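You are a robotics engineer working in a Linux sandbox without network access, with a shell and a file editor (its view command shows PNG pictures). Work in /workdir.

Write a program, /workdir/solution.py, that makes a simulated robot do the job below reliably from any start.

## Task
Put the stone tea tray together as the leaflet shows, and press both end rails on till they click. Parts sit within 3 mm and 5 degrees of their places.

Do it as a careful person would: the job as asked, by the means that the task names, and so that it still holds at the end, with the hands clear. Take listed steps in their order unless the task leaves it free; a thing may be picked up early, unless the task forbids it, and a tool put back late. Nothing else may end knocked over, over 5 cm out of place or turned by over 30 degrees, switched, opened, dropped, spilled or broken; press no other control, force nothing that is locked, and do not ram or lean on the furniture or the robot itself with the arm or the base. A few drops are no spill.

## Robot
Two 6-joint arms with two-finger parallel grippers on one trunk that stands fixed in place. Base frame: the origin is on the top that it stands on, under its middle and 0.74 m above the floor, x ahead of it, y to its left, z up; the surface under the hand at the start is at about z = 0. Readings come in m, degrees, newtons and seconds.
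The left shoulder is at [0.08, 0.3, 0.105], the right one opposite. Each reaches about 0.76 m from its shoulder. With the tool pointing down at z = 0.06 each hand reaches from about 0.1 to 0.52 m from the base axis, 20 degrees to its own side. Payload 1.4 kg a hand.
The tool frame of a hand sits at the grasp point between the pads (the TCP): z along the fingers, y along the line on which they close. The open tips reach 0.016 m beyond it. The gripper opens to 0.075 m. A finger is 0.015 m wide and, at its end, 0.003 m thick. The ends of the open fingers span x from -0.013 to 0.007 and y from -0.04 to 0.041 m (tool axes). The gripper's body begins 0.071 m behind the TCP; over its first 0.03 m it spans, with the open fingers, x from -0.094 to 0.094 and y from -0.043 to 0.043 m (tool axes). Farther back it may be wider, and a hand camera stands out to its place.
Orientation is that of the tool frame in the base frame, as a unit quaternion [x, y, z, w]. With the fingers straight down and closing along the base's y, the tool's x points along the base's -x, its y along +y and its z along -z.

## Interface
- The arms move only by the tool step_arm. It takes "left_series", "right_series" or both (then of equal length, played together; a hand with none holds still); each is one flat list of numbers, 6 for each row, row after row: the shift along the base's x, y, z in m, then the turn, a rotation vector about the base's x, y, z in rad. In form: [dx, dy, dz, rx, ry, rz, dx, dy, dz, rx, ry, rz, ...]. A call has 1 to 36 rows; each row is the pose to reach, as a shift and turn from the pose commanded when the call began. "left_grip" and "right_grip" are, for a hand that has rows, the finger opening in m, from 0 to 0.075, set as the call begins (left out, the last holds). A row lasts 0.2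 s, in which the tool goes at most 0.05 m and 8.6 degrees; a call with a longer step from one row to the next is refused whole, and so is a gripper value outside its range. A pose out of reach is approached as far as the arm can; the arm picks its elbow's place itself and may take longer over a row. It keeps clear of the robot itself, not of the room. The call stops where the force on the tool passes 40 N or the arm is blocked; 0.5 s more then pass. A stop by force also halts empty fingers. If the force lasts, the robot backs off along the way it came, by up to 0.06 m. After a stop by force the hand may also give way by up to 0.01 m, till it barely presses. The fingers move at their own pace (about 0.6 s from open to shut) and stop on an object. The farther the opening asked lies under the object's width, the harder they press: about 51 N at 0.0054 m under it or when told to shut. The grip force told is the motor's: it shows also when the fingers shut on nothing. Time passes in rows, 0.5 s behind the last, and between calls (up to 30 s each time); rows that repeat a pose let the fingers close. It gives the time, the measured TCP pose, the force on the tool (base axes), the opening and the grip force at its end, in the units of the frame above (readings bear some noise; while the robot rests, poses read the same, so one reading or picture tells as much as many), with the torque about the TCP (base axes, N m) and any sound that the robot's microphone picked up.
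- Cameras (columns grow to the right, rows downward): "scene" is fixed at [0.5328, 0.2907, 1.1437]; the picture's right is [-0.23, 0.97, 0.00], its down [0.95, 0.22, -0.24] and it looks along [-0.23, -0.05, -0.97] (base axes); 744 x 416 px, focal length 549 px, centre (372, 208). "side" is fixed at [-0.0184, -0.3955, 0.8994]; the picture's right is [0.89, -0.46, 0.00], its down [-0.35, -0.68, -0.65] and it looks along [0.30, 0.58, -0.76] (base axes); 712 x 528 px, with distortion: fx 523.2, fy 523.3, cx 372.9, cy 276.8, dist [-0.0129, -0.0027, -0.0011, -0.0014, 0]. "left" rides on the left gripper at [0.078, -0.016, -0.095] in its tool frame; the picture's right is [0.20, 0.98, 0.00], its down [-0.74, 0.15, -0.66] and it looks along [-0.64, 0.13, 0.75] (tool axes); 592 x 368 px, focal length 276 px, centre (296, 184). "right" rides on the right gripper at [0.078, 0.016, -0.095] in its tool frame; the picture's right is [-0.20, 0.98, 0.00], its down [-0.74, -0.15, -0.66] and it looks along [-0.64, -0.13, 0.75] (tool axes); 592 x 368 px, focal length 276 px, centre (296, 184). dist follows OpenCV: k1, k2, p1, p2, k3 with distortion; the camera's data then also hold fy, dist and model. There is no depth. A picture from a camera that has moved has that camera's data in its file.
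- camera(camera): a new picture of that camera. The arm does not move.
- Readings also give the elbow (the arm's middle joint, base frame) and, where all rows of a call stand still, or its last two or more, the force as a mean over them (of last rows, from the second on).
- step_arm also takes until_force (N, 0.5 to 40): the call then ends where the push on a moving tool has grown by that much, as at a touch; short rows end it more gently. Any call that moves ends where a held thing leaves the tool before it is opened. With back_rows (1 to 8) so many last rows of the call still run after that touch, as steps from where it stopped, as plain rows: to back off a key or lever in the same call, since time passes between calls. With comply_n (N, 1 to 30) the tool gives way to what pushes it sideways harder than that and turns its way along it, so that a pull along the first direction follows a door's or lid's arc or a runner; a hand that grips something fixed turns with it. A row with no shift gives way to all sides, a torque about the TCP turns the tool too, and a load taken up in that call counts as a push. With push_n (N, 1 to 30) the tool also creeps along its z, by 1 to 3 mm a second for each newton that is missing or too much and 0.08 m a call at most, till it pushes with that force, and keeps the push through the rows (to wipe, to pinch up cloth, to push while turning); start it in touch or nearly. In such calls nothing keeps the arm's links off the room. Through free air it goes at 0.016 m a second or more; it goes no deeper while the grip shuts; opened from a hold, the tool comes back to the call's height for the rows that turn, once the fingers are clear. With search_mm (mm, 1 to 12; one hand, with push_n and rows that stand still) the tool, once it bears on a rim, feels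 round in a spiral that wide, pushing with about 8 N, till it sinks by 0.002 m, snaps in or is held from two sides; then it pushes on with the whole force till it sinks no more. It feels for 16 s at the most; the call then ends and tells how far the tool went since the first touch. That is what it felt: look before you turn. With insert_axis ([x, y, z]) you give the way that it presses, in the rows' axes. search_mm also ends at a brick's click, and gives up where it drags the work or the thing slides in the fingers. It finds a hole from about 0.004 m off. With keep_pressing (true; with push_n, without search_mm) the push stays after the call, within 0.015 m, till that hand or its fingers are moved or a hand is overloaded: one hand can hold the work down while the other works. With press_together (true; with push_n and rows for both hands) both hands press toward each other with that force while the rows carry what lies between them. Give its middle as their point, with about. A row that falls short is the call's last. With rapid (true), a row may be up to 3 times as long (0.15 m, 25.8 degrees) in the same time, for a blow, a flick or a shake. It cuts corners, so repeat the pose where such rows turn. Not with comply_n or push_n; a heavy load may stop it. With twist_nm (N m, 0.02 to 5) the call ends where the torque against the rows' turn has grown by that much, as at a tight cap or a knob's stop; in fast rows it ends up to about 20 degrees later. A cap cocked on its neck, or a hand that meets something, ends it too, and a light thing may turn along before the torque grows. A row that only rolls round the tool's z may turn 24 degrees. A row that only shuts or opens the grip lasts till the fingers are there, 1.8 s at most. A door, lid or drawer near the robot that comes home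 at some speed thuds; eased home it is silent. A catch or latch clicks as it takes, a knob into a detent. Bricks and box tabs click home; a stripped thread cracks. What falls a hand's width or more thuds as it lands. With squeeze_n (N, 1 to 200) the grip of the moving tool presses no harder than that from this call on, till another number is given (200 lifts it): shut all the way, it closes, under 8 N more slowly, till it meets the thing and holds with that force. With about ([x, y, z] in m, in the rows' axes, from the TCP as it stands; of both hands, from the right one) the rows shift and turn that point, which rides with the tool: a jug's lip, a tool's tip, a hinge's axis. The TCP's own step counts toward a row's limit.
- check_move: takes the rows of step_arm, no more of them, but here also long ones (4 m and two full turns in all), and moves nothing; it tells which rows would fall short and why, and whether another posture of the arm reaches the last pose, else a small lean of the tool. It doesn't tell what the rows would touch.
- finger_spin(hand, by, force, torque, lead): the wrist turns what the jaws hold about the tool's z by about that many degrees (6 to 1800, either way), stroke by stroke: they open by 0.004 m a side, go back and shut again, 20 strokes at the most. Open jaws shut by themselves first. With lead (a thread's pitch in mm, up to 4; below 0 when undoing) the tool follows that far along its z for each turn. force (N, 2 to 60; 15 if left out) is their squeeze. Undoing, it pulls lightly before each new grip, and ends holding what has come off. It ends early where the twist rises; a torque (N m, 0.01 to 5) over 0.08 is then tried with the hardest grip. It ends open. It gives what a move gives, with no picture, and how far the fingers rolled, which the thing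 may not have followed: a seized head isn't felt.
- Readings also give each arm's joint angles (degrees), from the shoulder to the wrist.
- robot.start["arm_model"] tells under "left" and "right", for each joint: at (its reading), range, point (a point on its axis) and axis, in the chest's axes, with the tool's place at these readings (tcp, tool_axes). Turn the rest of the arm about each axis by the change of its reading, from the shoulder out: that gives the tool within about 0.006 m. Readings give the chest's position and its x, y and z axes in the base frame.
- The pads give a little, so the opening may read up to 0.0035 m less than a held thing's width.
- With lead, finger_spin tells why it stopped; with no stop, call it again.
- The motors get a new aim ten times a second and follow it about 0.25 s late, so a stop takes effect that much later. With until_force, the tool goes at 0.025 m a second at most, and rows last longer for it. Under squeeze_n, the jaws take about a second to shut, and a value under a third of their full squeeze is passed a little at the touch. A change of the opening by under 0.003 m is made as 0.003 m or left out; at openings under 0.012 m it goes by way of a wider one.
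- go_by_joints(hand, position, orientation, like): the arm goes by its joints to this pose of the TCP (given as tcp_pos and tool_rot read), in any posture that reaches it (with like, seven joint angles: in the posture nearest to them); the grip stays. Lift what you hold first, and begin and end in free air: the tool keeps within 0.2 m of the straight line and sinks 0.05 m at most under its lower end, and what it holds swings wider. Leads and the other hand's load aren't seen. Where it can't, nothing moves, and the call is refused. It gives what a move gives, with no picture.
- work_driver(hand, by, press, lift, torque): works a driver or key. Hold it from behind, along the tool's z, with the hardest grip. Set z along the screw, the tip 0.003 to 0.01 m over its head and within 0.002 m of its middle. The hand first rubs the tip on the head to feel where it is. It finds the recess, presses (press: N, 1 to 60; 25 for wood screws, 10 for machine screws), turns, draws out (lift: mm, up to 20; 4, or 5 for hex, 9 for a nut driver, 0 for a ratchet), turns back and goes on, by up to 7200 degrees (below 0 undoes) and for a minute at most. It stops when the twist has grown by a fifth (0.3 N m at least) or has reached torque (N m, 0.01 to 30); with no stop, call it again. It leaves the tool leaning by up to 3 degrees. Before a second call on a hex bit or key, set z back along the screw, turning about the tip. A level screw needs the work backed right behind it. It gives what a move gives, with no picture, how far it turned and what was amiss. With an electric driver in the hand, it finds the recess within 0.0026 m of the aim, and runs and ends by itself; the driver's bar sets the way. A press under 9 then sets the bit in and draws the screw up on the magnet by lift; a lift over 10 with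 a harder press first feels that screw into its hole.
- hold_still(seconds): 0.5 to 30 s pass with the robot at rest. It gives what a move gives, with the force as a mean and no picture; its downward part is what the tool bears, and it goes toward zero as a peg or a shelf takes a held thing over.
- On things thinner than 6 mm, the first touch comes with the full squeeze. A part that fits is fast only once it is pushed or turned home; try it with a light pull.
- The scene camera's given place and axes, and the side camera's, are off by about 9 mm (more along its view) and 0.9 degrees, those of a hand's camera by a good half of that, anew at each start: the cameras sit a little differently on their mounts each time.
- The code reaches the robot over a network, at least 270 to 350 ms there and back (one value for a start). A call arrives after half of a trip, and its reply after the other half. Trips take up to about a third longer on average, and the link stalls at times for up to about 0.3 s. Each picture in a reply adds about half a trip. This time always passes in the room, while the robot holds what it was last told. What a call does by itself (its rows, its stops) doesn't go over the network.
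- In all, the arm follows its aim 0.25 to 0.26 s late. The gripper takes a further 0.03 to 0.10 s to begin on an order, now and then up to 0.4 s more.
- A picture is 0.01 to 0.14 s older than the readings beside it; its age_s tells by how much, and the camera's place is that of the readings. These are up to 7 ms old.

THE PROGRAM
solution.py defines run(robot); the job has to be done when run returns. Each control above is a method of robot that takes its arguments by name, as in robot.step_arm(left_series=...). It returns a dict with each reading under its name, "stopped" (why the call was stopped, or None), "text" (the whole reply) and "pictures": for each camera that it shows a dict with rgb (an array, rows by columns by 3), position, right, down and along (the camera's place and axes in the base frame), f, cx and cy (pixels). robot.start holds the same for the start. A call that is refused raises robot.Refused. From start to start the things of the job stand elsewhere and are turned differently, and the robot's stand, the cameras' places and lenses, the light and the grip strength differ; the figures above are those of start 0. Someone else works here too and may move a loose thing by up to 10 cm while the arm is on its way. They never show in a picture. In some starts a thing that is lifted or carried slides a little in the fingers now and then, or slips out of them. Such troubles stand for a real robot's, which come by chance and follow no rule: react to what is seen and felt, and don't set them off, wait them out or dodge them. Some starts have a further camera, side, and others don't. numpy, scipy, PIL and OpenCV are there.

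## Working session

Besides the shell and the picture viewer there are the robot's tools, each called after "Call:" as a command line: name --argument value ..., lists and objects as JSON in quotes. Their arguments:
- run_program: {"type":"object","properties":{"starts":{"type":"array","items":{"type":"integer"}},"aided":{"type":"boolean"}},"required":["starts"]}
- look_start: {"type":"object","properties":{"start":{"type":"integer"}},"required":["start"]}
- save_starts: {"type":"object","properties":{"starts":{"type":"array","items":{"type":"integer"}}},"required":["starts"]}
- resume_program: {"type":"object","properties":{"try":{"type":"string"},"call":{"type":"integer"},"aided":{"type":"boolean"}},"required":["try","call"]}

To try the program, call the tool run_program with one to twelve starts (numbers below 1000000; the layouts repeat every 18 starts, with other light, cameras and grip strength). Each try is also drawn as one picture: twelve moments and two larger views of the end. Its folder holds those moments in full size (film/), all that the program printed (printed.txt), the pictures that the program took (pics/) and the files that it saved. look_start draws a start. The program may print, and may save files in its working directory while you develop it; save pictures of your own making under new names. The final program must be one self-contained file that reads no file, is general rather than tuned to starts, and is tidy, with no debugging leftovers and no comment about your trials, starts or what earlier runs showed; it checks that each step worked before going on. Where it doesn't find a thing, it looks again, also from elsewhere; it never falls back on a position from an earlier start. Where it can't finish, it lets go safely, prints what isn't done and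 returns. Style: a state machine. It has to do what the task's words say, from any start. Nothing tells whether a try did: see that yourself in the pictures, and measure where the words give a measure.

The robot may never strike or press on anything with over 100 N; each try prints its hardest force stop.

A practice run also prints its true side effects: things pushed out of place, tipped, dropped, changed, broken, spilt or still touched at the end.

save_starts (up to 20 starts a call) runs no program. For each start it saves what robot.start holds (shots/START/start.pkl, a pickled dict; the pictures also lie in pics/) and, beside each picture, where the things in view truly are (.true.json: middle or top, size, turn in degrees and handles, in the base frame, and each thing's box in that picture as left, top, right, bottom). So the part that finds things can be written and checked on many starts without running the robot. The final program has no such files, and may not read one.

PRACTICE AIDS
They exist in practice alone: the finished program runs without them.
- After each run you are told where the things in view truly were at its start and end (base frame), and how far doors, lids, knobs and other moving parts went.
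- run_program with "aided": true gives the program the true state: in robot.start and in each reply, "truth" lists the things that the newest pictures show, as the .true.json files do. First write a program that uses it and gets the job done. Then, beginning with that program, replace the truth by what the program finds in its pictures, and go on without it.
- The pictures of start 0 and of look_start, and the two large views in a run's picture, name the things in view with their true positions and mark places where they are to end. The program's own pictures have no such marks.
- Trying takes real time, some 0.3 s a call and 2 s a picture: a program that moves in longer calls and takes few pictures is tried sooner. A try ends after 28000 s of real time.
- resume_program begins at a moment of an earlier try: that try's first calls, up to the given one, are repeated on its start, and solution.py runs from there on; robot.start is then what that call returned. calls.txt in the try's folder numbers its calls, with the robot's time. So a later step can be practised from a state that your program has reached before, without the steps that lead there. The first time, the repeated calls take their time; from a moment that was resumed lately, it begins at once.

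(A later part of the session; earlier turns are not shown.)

View /workdir/viz/a.png

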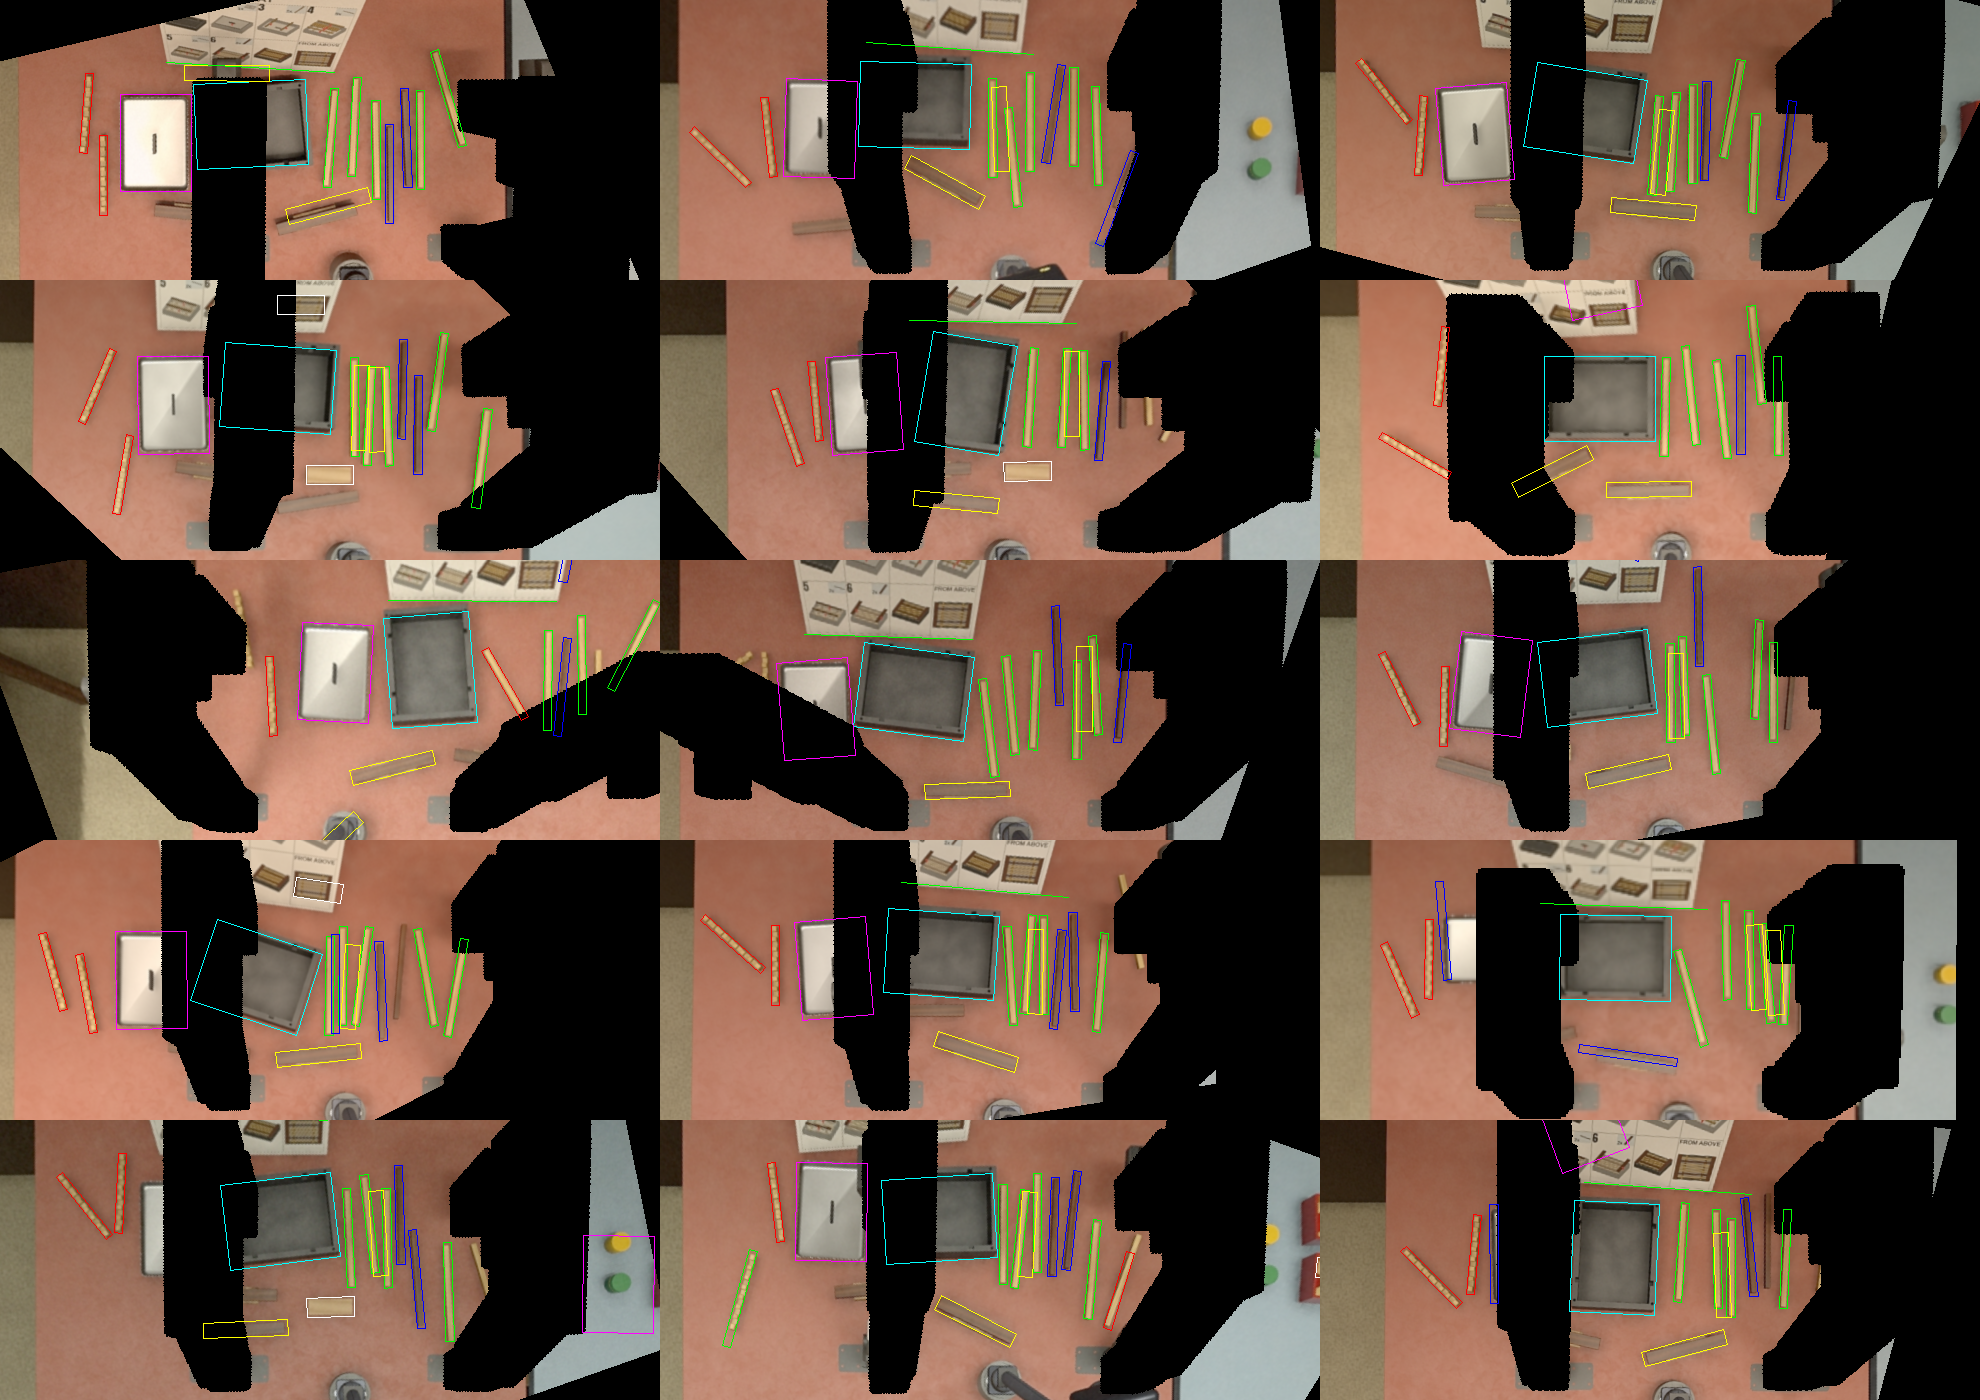

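```bash
cd /workdir; ls; ls src dev runs; cat dev/build.sh; wc -l src/*.py; cat src/a_geom.py
```

```text
dev
pics
runs
shots
solution.py
src
start0
viz
dev:
an1.py
build.sh
cal14.py
core.py
fit1.py
fit2.py
fit3.py
fit4.py
fit5.py
geo1.py
getx.py
kin_check.py
leaf.py
masks.py
mont.py
rect.py
t1.py
t2.py
t3.py
t4.py
t5.py
t6.py
tri.py
vis0.py
x1.py
x2.py
xcal.py
xlib.py

runs:
002_start7
003_start7
004_start7
005_start10
005_start14
006_start14
007_start14
008_start14
009_start0
009_start11
009_start2
009_start5

src:
a_geom.py
b_shapes.py
c_vision.py
d_survey.py
#!/bin/bash
cd /workdir; cat src/[a-z]_*.py > dev/core.py
if [ "$1" = final ]; then cp dev/core.py solution.py; elif [ -n "$1" ]; then cat dev/core.py "$@" > solution.py; fi
  279 src/a_geom.py
  115 src/b_shapes.py
  161 src/c_vision.py
  170 src/d_survey.py
  725 total
"""Puts the stone tea tray together: drip pan, bearers, pale slats, dark slats, end rails.

Lengths are in metres and joint angles in degrees; poses are 4 x 4 matrices, and small
changes of a pose are 6-vectors (shift, rotation vector). A Kalman filter holds the poses
of all things and cameras together with the errors of the arms, and every picture feeds it
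through a match of model edges. The job itself is the state machine `Assembly`.
"""
import itertools
from collections import namedtuple

import cv2
import numpy as np
from scipy.ndimage import gaussian_filter1d
from scipy.spatial.transform import Rotation

MM = 1e-3
DEG = np.pi / 180
cv2.setNumThreads(1)


# ---------------------------------------------------------------- poses

def pose(position=(0, 0, 0), rotation=np.eye(3)):
    T = np.eye(4)
    T[:3, :3], T[:3, 3] = rotation, position
    return T


def shift(x=0.0, y=0.0, z=0.0):
    return pose((x, y, z))


def turn(axis, degrees):
    """Rotation about the x, y or z axis."""
    i, j = {"x": (1, 2), "y": (2, 0), "z": (0, 1)}[axis]
    T = np.eye(4)
    T[i, i] = T[j, j] = np.cos(degrees * DEG)
    T[j, i] = np.sin(degrees * DEG)
    T[i, j] = -T[j, i]
    return T


def inverse(T):
    return pose(-T[:3, :3].T @ T[:3, 3], T[:3, :3].T)


def exp(step):
    return pose(step[:3], cv2.Rodrigues(np.array(step[3:], float))[0])


def log(T):
    return np.concatenate([T[:3, 3], Rotation.from_matrix(T[:3, :3]).as_rotvec()])


def apply(T, points):
    return np.asarray(points) @ T[:3, :3].T + T[:3, 3]


def adjoint(T):
    """Carries a small change of pose from the axes of T to the axes that T is given in."""
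    x, y, z = T[:3, 3]
    A = np.zeros((6, 6))
    A[:3, :3] = A[3:, 3:] = T[:3, :3]
    A[:3, 3:] = np.array([[0, -z, y], [z, 0, -x], [-y, x, 0]]) @ T[:3, :3]
    return A


def heading(T):
    return np.arctan2(T[1, 0], T[0, 0]) / DEG


def spread(x=0.0, y=0.0, z=0.0, roll=0.0, pitch=0.0, yaw=0.0):
    """Standard deviations of a pose, from millimetres and degrees."""
    return np.array([x * MM, y * MM, z * MM, roll * DEG, pitch * DEG, yaw * DEG])


# ---------------------------------------------------------------- arm kinematics

SIDE = {"left": 1, "right": -1}
DOWN = np.diag([-1.0, 1.0, -1.0, 1.0])
TCP_FROM_WRIST = np.array([0.044, 0, 0.1663])
UPPER_ARM, FOREARM, ELBOW_OFFSET, WRIST_LINK = 0.264, 0.245, 0.06, 0.074
JOINT_MIN = np.array([-148.0, -88, 2, -88, -88, -118])
JOINT_MAX = np.array([148.0, 118, 175, 88, 88, 118])
JOINT_AXES = (2, 1, 1, 1, 0, 2)


def arm_base(hand):
    return shift(0.06, 0.3 * SIDE[hand], 0.105)


def links(base, q):
    """The frames of the six joints and, last, that of the tool."""
    steps = (turn("z", q[0]),
             shift(x=0.02) @ turn("y", q[1]),
             shift(z=UPPER_ARM) @ turn("y", q[2] - 90),
             shift(FOREARM, 0, ELBOW_OFFSET) @ turn("y", q[3] - 90),
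             shift(z=-WRIST_LINK) @ turn("x", q[4]),
             turn("z", q[5]),
             DOWN @ pose(TCP_FROM_WRIST))
    return np.array(list(itertools.accumulate(steps, np.matmul, initial=base))[1:])


def solve_joints(base, T):
    """Joint angles for a tool pose, regardless of their limits; None if it is too far."""
    T = inverse(base) @ T
    wrist = T[:3, 3] - T[:3, :3] @ TCP_FROM_WRIST
    swing = np.arctan2(wrist[1], wrist[0])
    R = turn("z", -swing / DEG) @ T @ DOWN
    pitch = np.arctan2(R[0, 2], R[2, 2])
    out = np.hypot(wrist[0], wrist[1]) - 0.02 + WRIST_LINK * np.sin(pitch)
    up = wrist[2] + WRIST_LINK * np.cos(pitch)
    lower = np.hypot(FOREARM, ELBOW_OFFSET)
    cosine = (out ** 2 + up ** 2 - UPPER_ARM ** 2 - lower ** 2) / (2 * UPPER_ARM * lower)
    if abs(cosine) > 0.97:
        return None
    bend = np.arccos(cosine)
    shoulder = np.arctan2(out, up) - np.arctan2(lower * np.sin(bend), UPPER_ARM + lower * cosine)
    elbow = bend + np.arctan2(ELBOW_OFFSET, FOREARM)
    return np.array([swing, shoulder, elbow, pitch + np.pi - shoulder - elbow,
                     -np.arcsin(np.clip(R[1, 2], -1, 1)), np.arctan2(R[1, 0], R[1, 1])]) / DEG


def joint_room(q):
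    """Degrees left to the nearest joint limit."""
    return -np.inf if q is None else min((q - JOINT_MIN).min(), (JOINT_MAX - q).min())


def gravity_torques(frames):
    joints, axes = frames[:6, :3, 3], frames[range(6), :3, JOINT_AXES]
    centres = np.vstack([joints[0], (joints[1:4] + joints[2:5]) / 2, joints[4],
                         apply(frames[6], (-0.035, 0, -0.09))])
    weights = 9.81 * np.triu(np.tile([0, 1.5, 1.0, 0.45, 0.4, 0.7], (6, 1)))
    levers = weights @ centres - weights.sum(1)[:, None] * joints
    return levers[:, 0] * axes[:, 1] - levers[:, 1] * axes[:, 0]


def camera_mount(hand):
    along = np.array([-0.6429, 0.1331 * SIDE[hand], 0.7543])
    along /= np.linalg.norm(along)
    right = np.array([along[1], -along[0], 0]) / np.hypot(along[0], along[1])
    return pose((0.078, -0.016 * SIDE[hand], -0.0945), np.column_stack([right, np.cross(along, right), along]))


# ---------------------------------------------------------------- the filter

class Filter:
    """Joint covariance of all that is estimated; each member keeps its own mean."""

    def __init__(self):
        self.cov = np.zeros((0, 0))
        self.members = []

    def enrol(self, member, sigma):
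        size = len(self.cov)
        self.cov = np.pad(self.cov, (0, len(sigma)))
        self.members.append(member)
        member.slot = slice(size, size + len(sigma))
        self.blur(member.slot, sigma)

    def blur(self, slot, sigma):
        self.cov[slot, slot] += np.diag(np.square(sigma))

    def fade(self, slot, keep):
        self.cov[slot] *= np.reshape(keep, (-1, 1))
        self.cov[:, slot] *= keep

    def surprise(self, J, residual):
        return residual @ np.linalg.solve(J @ self.cov @ J.T + np.eye(len(J)), residual)

    def update(self, J, residual):
        """Takes in measurements whose noise has unit variance."""
        cross = self.cov @ J.T
        gain = np.linalg.solve(J @ cross + np.eye(len(J)), cross.T).T
        self.cov -= gain @ cross.T
        self.cov = (self.cov + self.cov.T) / 2
        step = gain @ residual
        for member in self.members:
            member.correct(step[member.slot])


class Frame:
    """An uncertain pose, given in the base frame or in a parent that carries it."""

    def __init__(self, estimate, local, sigma, parent=None):
        self.filter, self.local, self.parent = estimate, local, parent
        estimate.enrol(self, sigma)

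    @property
    def world(self):
        return self.local if self.parent is None else self.parent.world @ self.local

    def jacobian(self):
        J = np.zeros((6, len(self.filter.cov))) if self.parent is None else self.parent.jacobian()
        J[:, self.slot] += adjoint(self.world)
        return J

    def against(self, other):
        """Jacobian of this pose as seen from another frame, in its own axes."""
        return adjoint(inverse(self.world)) @ (self.jacobian() - (0 if other is None else other.jacobian()))

    def correct(self, step):
        self.local = self.local @ exp(step)

    def loosen(self, sigma):
        self.filter.blur(self.slot, sigma)

    def reset(self, local, sigma, parent=None):
        self.local, self.parent = local, parent
        self.filter.fade(self.slot, 0.0)
        self.loosen(sigma)

    def attach(self, parent):
        """Hands the frame over to another parent without moving it."""
        change = np.eye(len(self.filter.cov))
        change[self.slot] = self.against(parent)
        self.filter.cov = change @ self.filter.cov @ change.T
        self.local = self.world if parent is None else inverse(parent.world) @ self.world
        self.parent = parent


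class Tool:
    """Where the tool truly is for given joint readings.

    Each joint has a fixed offset, a sag under gravity, a backlash, and a rest that changes
    whenever it moves.
    """
    REST = np.array([0.07, 0.04, 0.04, 0.06, 0.06, 0.06])
    DRIFT = np.array([0.01, 0.015, 0.015, 0.025, 0.025, 0.025])

    def __init__(self, estimate, hand, q):
        self.filter, self.q, self.slack = estimate, q, np.zeros(6)
        lean = exp([0, 0, 0, 0.25 * DEG * SIDE[hand], -0.75 * DEG, 0])
        self.base = Frame(estimate, arm_base(hand) @ lean, spread(6, 5, 3, 0.3, 0.3, 0))
        self.errors = np.array([np.zeros(6), [0, 0.035, 0.02, 0.3, 0.5, 0],
                                [-0.14, -0.04, -0.02, -0.02, -0.02, -0.02], np.zeros(6)])
        estimate.enrol(self, np.concatenate([[1, 0.7, 1.2, 3, 3, 3], [0, 0.03, 0.06, 0.3, 0.4, 0.1],
                                             [0.04, 0.02, 0.02, 0.02, 0.02, 0.02], self.REST]))
        self.correct(np.zeros(24))

    def correct(self, step):
        self.errors = self.errors + step.reshape(4, 6)
        self.frames = links(self.base.local, self.q + self.deviation(self.q))
        self.world = self.frames[6]

    def factors(self, q):
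        return np.array([np.ones(6), gravity_torques(links(self.base.local, q)), self.slack, np.ones(6)])

    def deviation(self, q):
        return (self.errors * self.factors(q)).sum(0)

    def twists(self):
        """Motion of the tool for one degree of each joint."""
        axes = self.frames[range(6), :3, JOINT_AXES]
        return np.hstack([np.cross(self.frames[:6, :3, 3], axes), axes]).T * DEG

    def jacobian(self):
        J = self.base.jacobian()
        J[:, self.slot] = np.tile(self.twists(), 4) * self.factors(self.q).ravel()
        return J

    def moved_to(self, q, slack=None):
        """Takes new joint readings; `slack` tells on which side the backlash now lies."""
        travel = q - self.q
        keep = np.exp(-np.abs(travel) / 0.6)
        rest = slice(self.slot.stop - 6, self.slot.stop)
        self.filter.fade(rest, keep)
        self.filter.blur(rest, self.REST * np.sqrt(1 - keep ** 2))
        self.filter.blur(slice(self.slot.start, self.slot.start + 6), self.DRIFT * np.sqrt(np.abs(travel).max() / 30))
        self.errors[3] *= keep
        self.q, self.slack = q, np.clip(self.slack + travel / 0.14, -1, 1) if slack is None else slack
        self.correct(np.zeros(24))

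    def at(self, q):
        return links(self.base.local, q + self.deviation(q))[6]

    def readings_for(self, T):
        q = solve_joints(self.base.local, T)
        return None if q is None else q - self.deviation(q - self.errors[0])
```

```bash
cd /workdir; cat src/b_shapes.py src/c_vision.py
```

```text
# ---------------------------------------------------------------- shapes

Edge = namedtuple("Edge", "start end inward on_top contrast")
UP = np.array([0.0, 0, 1])
RED, BLUE, YELLOW = np.array([1.0, 0, 0]), np.array([0.0, 0, 1]), np.array([0.0, 1, -1])
SIGNS = (1, -1)


class Shape:
    """Solid boxes and sampled edges of a thing, given in millimetres.

    The origin is the middle of the underside and x runs lengthwise. Each edge points inward
    to its own face; `contrast` tells whether that face has more (1) or less (-1) of the
    shape's colour than the table behind it, and a top face is lighter than the side below it.
    """

    def __init__(self, boxes, edges, colour):
        self.boxes = np.sort(np.array(boxes, float), axis=1) * MM
        self.low, self.high = self.boxes[:, 0].min(0), self.boxes[:, 1].max(0)
        self.colour = colour
        rows = []
        for number, edge in enumerate(edges):
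            start, run = np.array(edge.start, float), np.subtract(edge.end, edge.start)
            length = np.linalg.norm(run)
            count = int(np.clip(length / 2.5, 1, 4 + length / 9))
            rows += [[*(start + run * (k + 1) / (count + 1)) * MM, *run / length, *edge.inward,
                      edge.on_top, edge.contrast, number] for k in range(count)]
        rows = np.array(rows).reshape(-1, 12)
        self.points, self.directions, self.inward = rows[:, :3], rows[:, 3:6], rows[:, 6:9]
        self.on_top, self.contrast, self.edge = rows[:, 9] > 0, rows[:, 10], rows[:, 11].astype(int)


def outline(x0, x1, y, z, contrast, on_top=True, hollow=False, corner=0):
    """The edges of a level rectangle: of a top face, of a hole in one, or of a foot."""
    sense = -1 if hollow else 1
    sides = [((x0 + corner, s * y, z), (x1 - corner, s * y, z), (0, -s * sense, 0)) for s in SIGNS]
    ends = [((x, corner - y, z), (x, y - corner, z), (s * sense, 0, 0)) for x, s in ((x0, 1), (x1, -1))]
    return [Edge(a, b, inward if on_top else UP, on_top, contrast) for a, b, inward in sides + ends]


def bar_shape(length, width, height, bevel, colour, contrast):
    x, y = length / 2, width / 2
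    edges = outline(-x, x, y - bevel, height, contrast) + outline(-x, x, y, 1, 0, on_top=False)
    return Shape([[(-x, -y, 0), (x, y, height)]], edges, colour)


def bearer_shape():
    ends = [-95.5] + [notch + s * 7 for notch in range(-75, 76, 25) for s in (-1, 1)] + [95.5]
    boxes, edges = [[(-95.5, -6, 0), (95.5, 6, 11)]], outline(-95.5, 95.5, 6, 2.2, 0, on_top=False)
    for x0, x1 in zip(ends[::2], ends[1::2]):
        boxes.append([(x0, -6, 11), (x1, 6, 17.8)])
        edges += outline(x0, x1, 6, 17.8, 1)
    for x0, x1 in zip(ends[1::2], ends[2::2]):
        edges += outline(x0, x1, 6, 11, 1)
    return Shape(boxes, edges, YELLOW)


def pan_shape():
    boxes = [[(-118, -85, 0), (118, 85, 2)], [(-24, -4, 2), (24, 4, 20)]]
    boxes += [[(117 * s, -75, 0), (118 * s, 75, 18)] for s in SIGNS]
    boxes += [[(-108, 84 * s, 0), (108, 85 * s, 18)] for s in SIGNS]
    rim = [edge._replace(on_top=False) for edge in outline(-118, 118, 85, 18, 1, corner=14)]
    fin = outline(-23.6, 23.6, 3.6, 20, -1, corner=1) + outline(-24, 24, 4, 2, -1, on_top=False, corner=1)
    return Shape(boxes, rim + fin, BLUE)


def tray_shape():
    boxes = [[(-135, -102, 0), (135, 102, 8)]]
    edges = outline(-135, 135, 102, 54, -1) + outline(-135, 135, 102, 2.3, -1, on_top=False)
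    for s in SIGNS:
        boxes += [[(121 * s, -102, 0), (135 * s, 102, 54)], [(-135, 88 * s, 0), (135, 102 * s, 30)],
                  [(-135, 96 * s, 0), (135, 102 * s, 54)]]
        edges.append(Edge((121 * s, -88, 54), (121 * s, 88, 54), (s, 0, 0), True, 0))
        for x0, x1 in ((-121, -76.5), (-63.5, 63.5), (76.5, 121)):
            boxes.append([(x0, 88 * s, 0), (x1, 102 * s, 54)])
            edges.append(Edge((x0, 88 * s, 54), (x1, 88 * s, 54), (0, s, 0), True, 0))
        for t in SIGNS:
            edges.append(Edge((135 * t, 102 * s, 2), (135 * t, 102 * s, 54), (-t, -s, 0), False, 0))
            edges.append(Edge((63.5 * t, 96 * s, 54), (76.5 * t, 96 * s, 54), (0, s, 0), True, 1))
            edges += [Edge((x * t, 88 * s, 54), (x * t, 96 * s, 54), (side * t, 0, 0), True, 1)
                      for x, side in ((63.5, -1), (76.5, 1))]
            for out in (turn("z", angle)[:3, 0] for angle in range(0, 360, 60)):
                rim = np.array([120 * t, 95 * s, 54]) + 3.4 * out
                edges.append(Edge(rim - np.cross(UP, out), rim + np.cross(UP, out), out, True, 1))
    return Shape(boxes, edges, RED)


FINGER_OUTER = np.array([(6.0, 3.1, 13.0), (6.2, 7.5, -12.0), (6.2, 23.0, -49.1), (3.0, 26.4, -56.6)])
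FINGER_INNER = np.array([(-7.3, 0, 11.8), (-17.6, 0.05, 0.7), (-35.3, 1.3, -19.2)])
FINGER_SOLIDS = (np.vstack([FINGER_OUTER[:2], FINGER_INNER[:2], (6, 0, 16), (6, 3, 16), (-7, 0, 16), (6, 0, -12)]),
                 np.vstack([FINGER_OUTER[1:], FINGER_INNER[1:], (6, 0, -12), (7, 0, -62), (7, 26, -62),
                            (-70, 1.5, -60)]))
PALM = np.array(list(itertools.product((-60, 9), (-66, 66), (-58, -85))))


def finger_shape(gap):
    edges = []
    for s in SIGNS:
        outer, inner = ((line + (0, gap / 2 / MM, 0)) * (1, s, 1) for line in (FINGER_OUTER, FINGER_INNER))
        edges += [Edge(a, b, (0, -s, 0), False, -1) for a, b in zip(outer, outer[1:])]
        if gap > 0.05:
            edges += [Edge(a, b, (0, s, 0), False, -1) for a, b in zip(inner, inner[1:])]
    return Shape([[(0, 0, 0), (0, 0, 0)]], edges, RED)


Kind = namedtuple("Kind", "name shape count rest")
TRAY = Kind("stone tray", tray_shape(), 1, 0)
PAN = Kind("drip pan", pan_shape(), 1, 0)
BEARER = Kind("bearer", bearer_shape(), 2, 0)
PALE_SLAT = Kind("pale slat", bar_shape(240, 13, 13, 0, YELLOW, 1), 5, 0)
DARK_SLAT = Kind("dark slat", bar_shape(240, 13, 13, 0.15, RED, -1), 2, 0)
RAIL = Kind("end rail", bar_shape(204, 30, 12, 0.35, RED, -1), 2, 13 * MM)
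BLOCK = Kind("rail block", bar_shape(110, 40, 14, 0, YELLOW, 1), 2, 0)


# ---------------------------------------------------------------- matching edges in a picture

Match = namedtuple("Match", "rows residual quality ends count pose")
EDGE_LEVEL = 8.0


class View:
    """One picture, the frame of the camera that took it, and a mask of what the robot hides."""

    def __init__(self, picture, camera):
        self.camera, self.focal = camera, picture["f"]
        self.centre = np.array([picture["cx"], picture["cy"]]) - 0.5
        self.image = cv2.GaussianBlur(picture["rgb"].astype(np.float32), (0, 0), 0.6)
        self.hidden = np.zeros(self.image.shape[:2], np.uint8)

    def project(self, points):
        return self.focal * points[..., :2] / np.maximum(points[..., 2:], 1e-3) + self.centre

    def shows(self, pixels, border=3):
        size = np.array(self.hidden.shape[::-1]) - 1
        index = np.clip(pixels, 0, size).round().astype(int)
        inside = ((pixels > border) & (pixels < size - border)).all(-1)
        return inside & (self.hidden[index[..., 1], index[..., 0]] == 0)

    def hide(self, points, margin):
        """Masks the convex outline of points that are given in the camera's frame."""
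        hull = cv2.convexHull(self.project(points).clip(-5000, 5000).round().astype(np.int32))
        cv2.fillConvexPoly(self.hidden, hull, 1)
        cv2.polylines(self.hidden, [hull], True, 1, 2 * margin + 1)

    def sample(self, pixels):
        return cv2.remap(self.image, pixels.astype(np.float32), None, cv2.INTER_LINEAR,
                         borderMode=cv2.BORDER_REPLICATE)


def blocked(eye, points, boxes, grow):
    """Which lines of sight from the eye to the points pass through one of the boxes."""
    rays = (points - eye)[:, None]
    rays = np.where(np.abs(rays) < 1e-9, 1e-9, rays)
    a, b = (boxes[:, 0] - grow - eye) / rays, (boxes[:, 1] + grow - eye) / rays
    enter, leave = np.minimum(a, b).max(-1), np.maximum(a, b).min(-1)
    return ((enter < leave) & (enter < 1) & (leave > 0)).any(1)


class Matcher:
    """Finds the pose of a shape in a view, near a predicted pose of known covariance."""

    def __init__(self, view, shape, predicted, cov, blockers=(), on_table=True):
        self.view, self.shape, self.predicted, self.on_table = view, shape, predicted, on_table
        self.cov = cov + np.diag(spread(0.05, 0.05, 0.05, 0.01, 0.01, 0.01) ** 2)
        self.stiffness = np.linalg.inv(self.cov)
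        self.clear = np.ones(len(shape.points), bool)
        for seen, boxes in blockers:
            points = apply(inverse(seen) @ predicted, shape.points)
            self.clear &= ~blocked(inverse(seen)[:3, 3], points, boxes, 0.8 * MM)

    def visible(self, T):
        points = apply(T, self.shape.points)
        shown = self.clear & (points[:, 2] > 0.03) & self.view.shows(self.view.project(points))
        shown[shown] = ~blocked(inverse(T)[:3, 3], self.shape.points[shown], self.shape.boxes, -0.15 * MM)
        return np.flatnonzero(shown)

    def geometry(self, T, chosen):
        """Pixels of the samples, their edges' normals, and how a change of pose moves them across."""
        own = self.shape.points[chosen]
        points = apply(T, own)
        pixels = self.view.project(points)
        tangents = self.view.project(apply(T, own + 1e-4 * self.shape.directions[chosen])) - pixels
        normals = tangents[:, ::-1] * (-1, 1) / (np.linalg.norm(tangents, axis=1, keepdims=True) + 1e-12)
        depth = points[:, 2:]
        pull = np.hstack([normals, -(normals * points[:, :2]).sum(1, keepdims=True) / depth])
        pull = self.view.focal / depth * pull @ T[:3, :3]
        return pixels, normals, np.hstack([pull, np.cross(own, pull)])

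    def strengths(self, T, chosen, pixels, normals, J, reach):
        """Edge strength across each sample, in steps of half a pixel."""
        shape = self.shape
        offsets = np.arange(-reach - 1, reach + 1.01, 0.5)
        grid = pixels[:, None] + offsets[:, None] * normals[:, None]
        tangents = (normals[:, ::-1] * (1, -1))[:, None]
        colours = sum(self.view.sample(grid + k * tangents) for k in (-1.5, 0, 1.5)) / 3
        change = colours[:, 3:-1] - colours[:, 1:-3]
        strength = np.linalg.norm(change, axis=-1) / np.sqrt(colours[:, 2:-2].mean(-1) / 200 + 0.25)
        inward, contrast = shape.inward[chosen], shape.contrast[chosen]
        crease = shape.on_top[chosen] & (((inverse(T)[:3, 3] - shape.points[chosen]) * inward).sum(1) < 0)
        expected = np.where(crease, 1, contrast if self.on_table else np.maximum(contrast, 0))
        expected = expected * np.sign((J[:, :3] * inward).sum(1))
        signed = np.where(crease[:, None], change.sum(-1), change @ shape.colour) * expected[:, None]
        return offsets[2:-2], np.where(signed < 0, 0.15, 1) * strength, self.view.shows(grid[:, 2:-2], 1)

    def search(self, T, scale, random):
        """Coarse-to-fine random search among the poses that the covariance allows."""
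        chosen = self.visible(T)
        if len(chosen) < 8:
            return T
        chosen = chosen[::1 + len(chosen) // 250]
        pixels, normals, J = self.geometry(T, chosen)
        root = np.linalg.cholesky(self.cov) * scale
        reach = int(np.clip(3 * np.percentile(np.linalg.norm(J @ root, axis=1), 95), 4, 60))
        offsets, strength, shown = self.strengths(T, chosen, pixels, normals, J, reach)
        score = shown * strength ** 2 / (strength ** 2 + 4 * EDGE_LEVEL ** 2)
        score = np.pad(score - 0.7 * gaussian_filter1d(score, 16, axis=1), ((0, 0), (1, 1)))
        score *= (6 / np.bincount(self.shape.edge[chosen])[self.shape.edge[chosen]].clip(3, 20))[:, None] ** 0.5
        so_far = log(inverse(self.predicted) @ T)
        steps = np.vstack([np.zeros(6), random.normal(size=(2500, 6)) @ root.T * 1.2])
        blur = reach / 10
        for _ in range(6):
            blurred = gaussian_filter1d(score, max(1, 2 * blur), axis=1) * max(1, blur) ** 0.7
            index = ((steps @ J.T + reach) * 2 + 1.5).astype(int).clip(0, len(offsets) + 1)
            total = blurred[np.arange(len(J)), index].sum(1)
            total -= 0.4 * (((steps + so_far) @ self.stiffness) * (steps + so_far)).sum(1)
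            best = steps[np.argsort(-total)[:25]]
            near = np.linalg.cholesky(np.linalg.inv(2 * self.stiffness + 5 * J.T @ J / len(J) / max(blur, 0.5) ** 2))
            steps = np.vstack([best, np.repeat(best, 32, 0) + random.normal(size=(800, 6)) @ near.T])
            blur *= 0.6
        return T @ exp(best[0])

    def refine(self, T):
        """Pulls each sample to its nearest edge; gives what the picture alone says of the pose."""
        for tolerance in (2.5, 1.7, 1.2, 1.0, 0.8):
            chosen = self.visible(T)
            if len(chosen) < 8:
                return None
            pixels, normals, J = self.geometry(T, chosen)
            offsets, strength, shown = self.strengths(T, chosen, pixels, normals, J, 6)
            before, middle, after = strength[:, :-2], strength[:, 1:-1], strength[:, 2:]
            sure = (middle > before) & (middle >= after) & shown[:, :-2] & shown[:, 2:]
            sure = sure * middle ** 2 / (middle ** 2 + EDGE_LEVEL ** 2)
            peak = np.arange(len(J)), (sure / (1 + (offsets[1:-1] / tolerance / 1.5) ** 2)).argmax(1)
            bulge = np.minimum((before - 2 * middle + after)[peak], -1e-6)
            found = offsets[1:-1][peak[1]] + 0.25 * np.clip((before - after)[peak] / bulge, -1, 1)
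            edge = self.shape.edge[chosen]
            so_far, step = log(inverse(self.predicted) @ T), np.zeros(6)
            for _ in range(3):
                miss = found - J @ step
                support = sure[peak] / (1 + (miss / tolerance) ** 2) ** 2
                weight = support / (0.3 + 0.04 * np.bincount(edge, support)[edge])
                information, pull = (J.T * weight) @ J, (J.T * weight) @ found
                step = np.linalg.solve(information + self.stiffness, pull - self.stiffness @ so_far)
            T = T @ exp(step)
        values, vectors = np.linalg.eigh(information)
        values = np.sqrt(values.clip(1e-3))
        rows = values[:, None] * vectors.T
        agrees = sure[peak] * (np.abs(miss) < 1.3)
        across = np.abs(self.shape.directions[chosen, 1]) > 0.9
        ends = agrees[across].mean() if across.sum() > 2 else None
        self.detail = (chosen, pixels, normals, found, miss, agrees, J)
        return Match(rows, vectors.T @ pull / values + rows @ so_far, agrees.mean(), ends, len(chosen), T)

    def run(self):
        T, random = self.predicted, np.random.default_rng(0)
        chosen = self.visible(T)
        if len(chosen) < 8:
            return None
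        J = self.geometry(T, chosen)[2]
        doubt = np.sqrt(((J @ self.cov) * J).sum(1).max())
        for scale in (1, 0.6, 0.3)[:np.searchsorted((1.2, 3, 10), doubt)]:
            T = self.search(T, scale, random)
        return self.refine(T)
```

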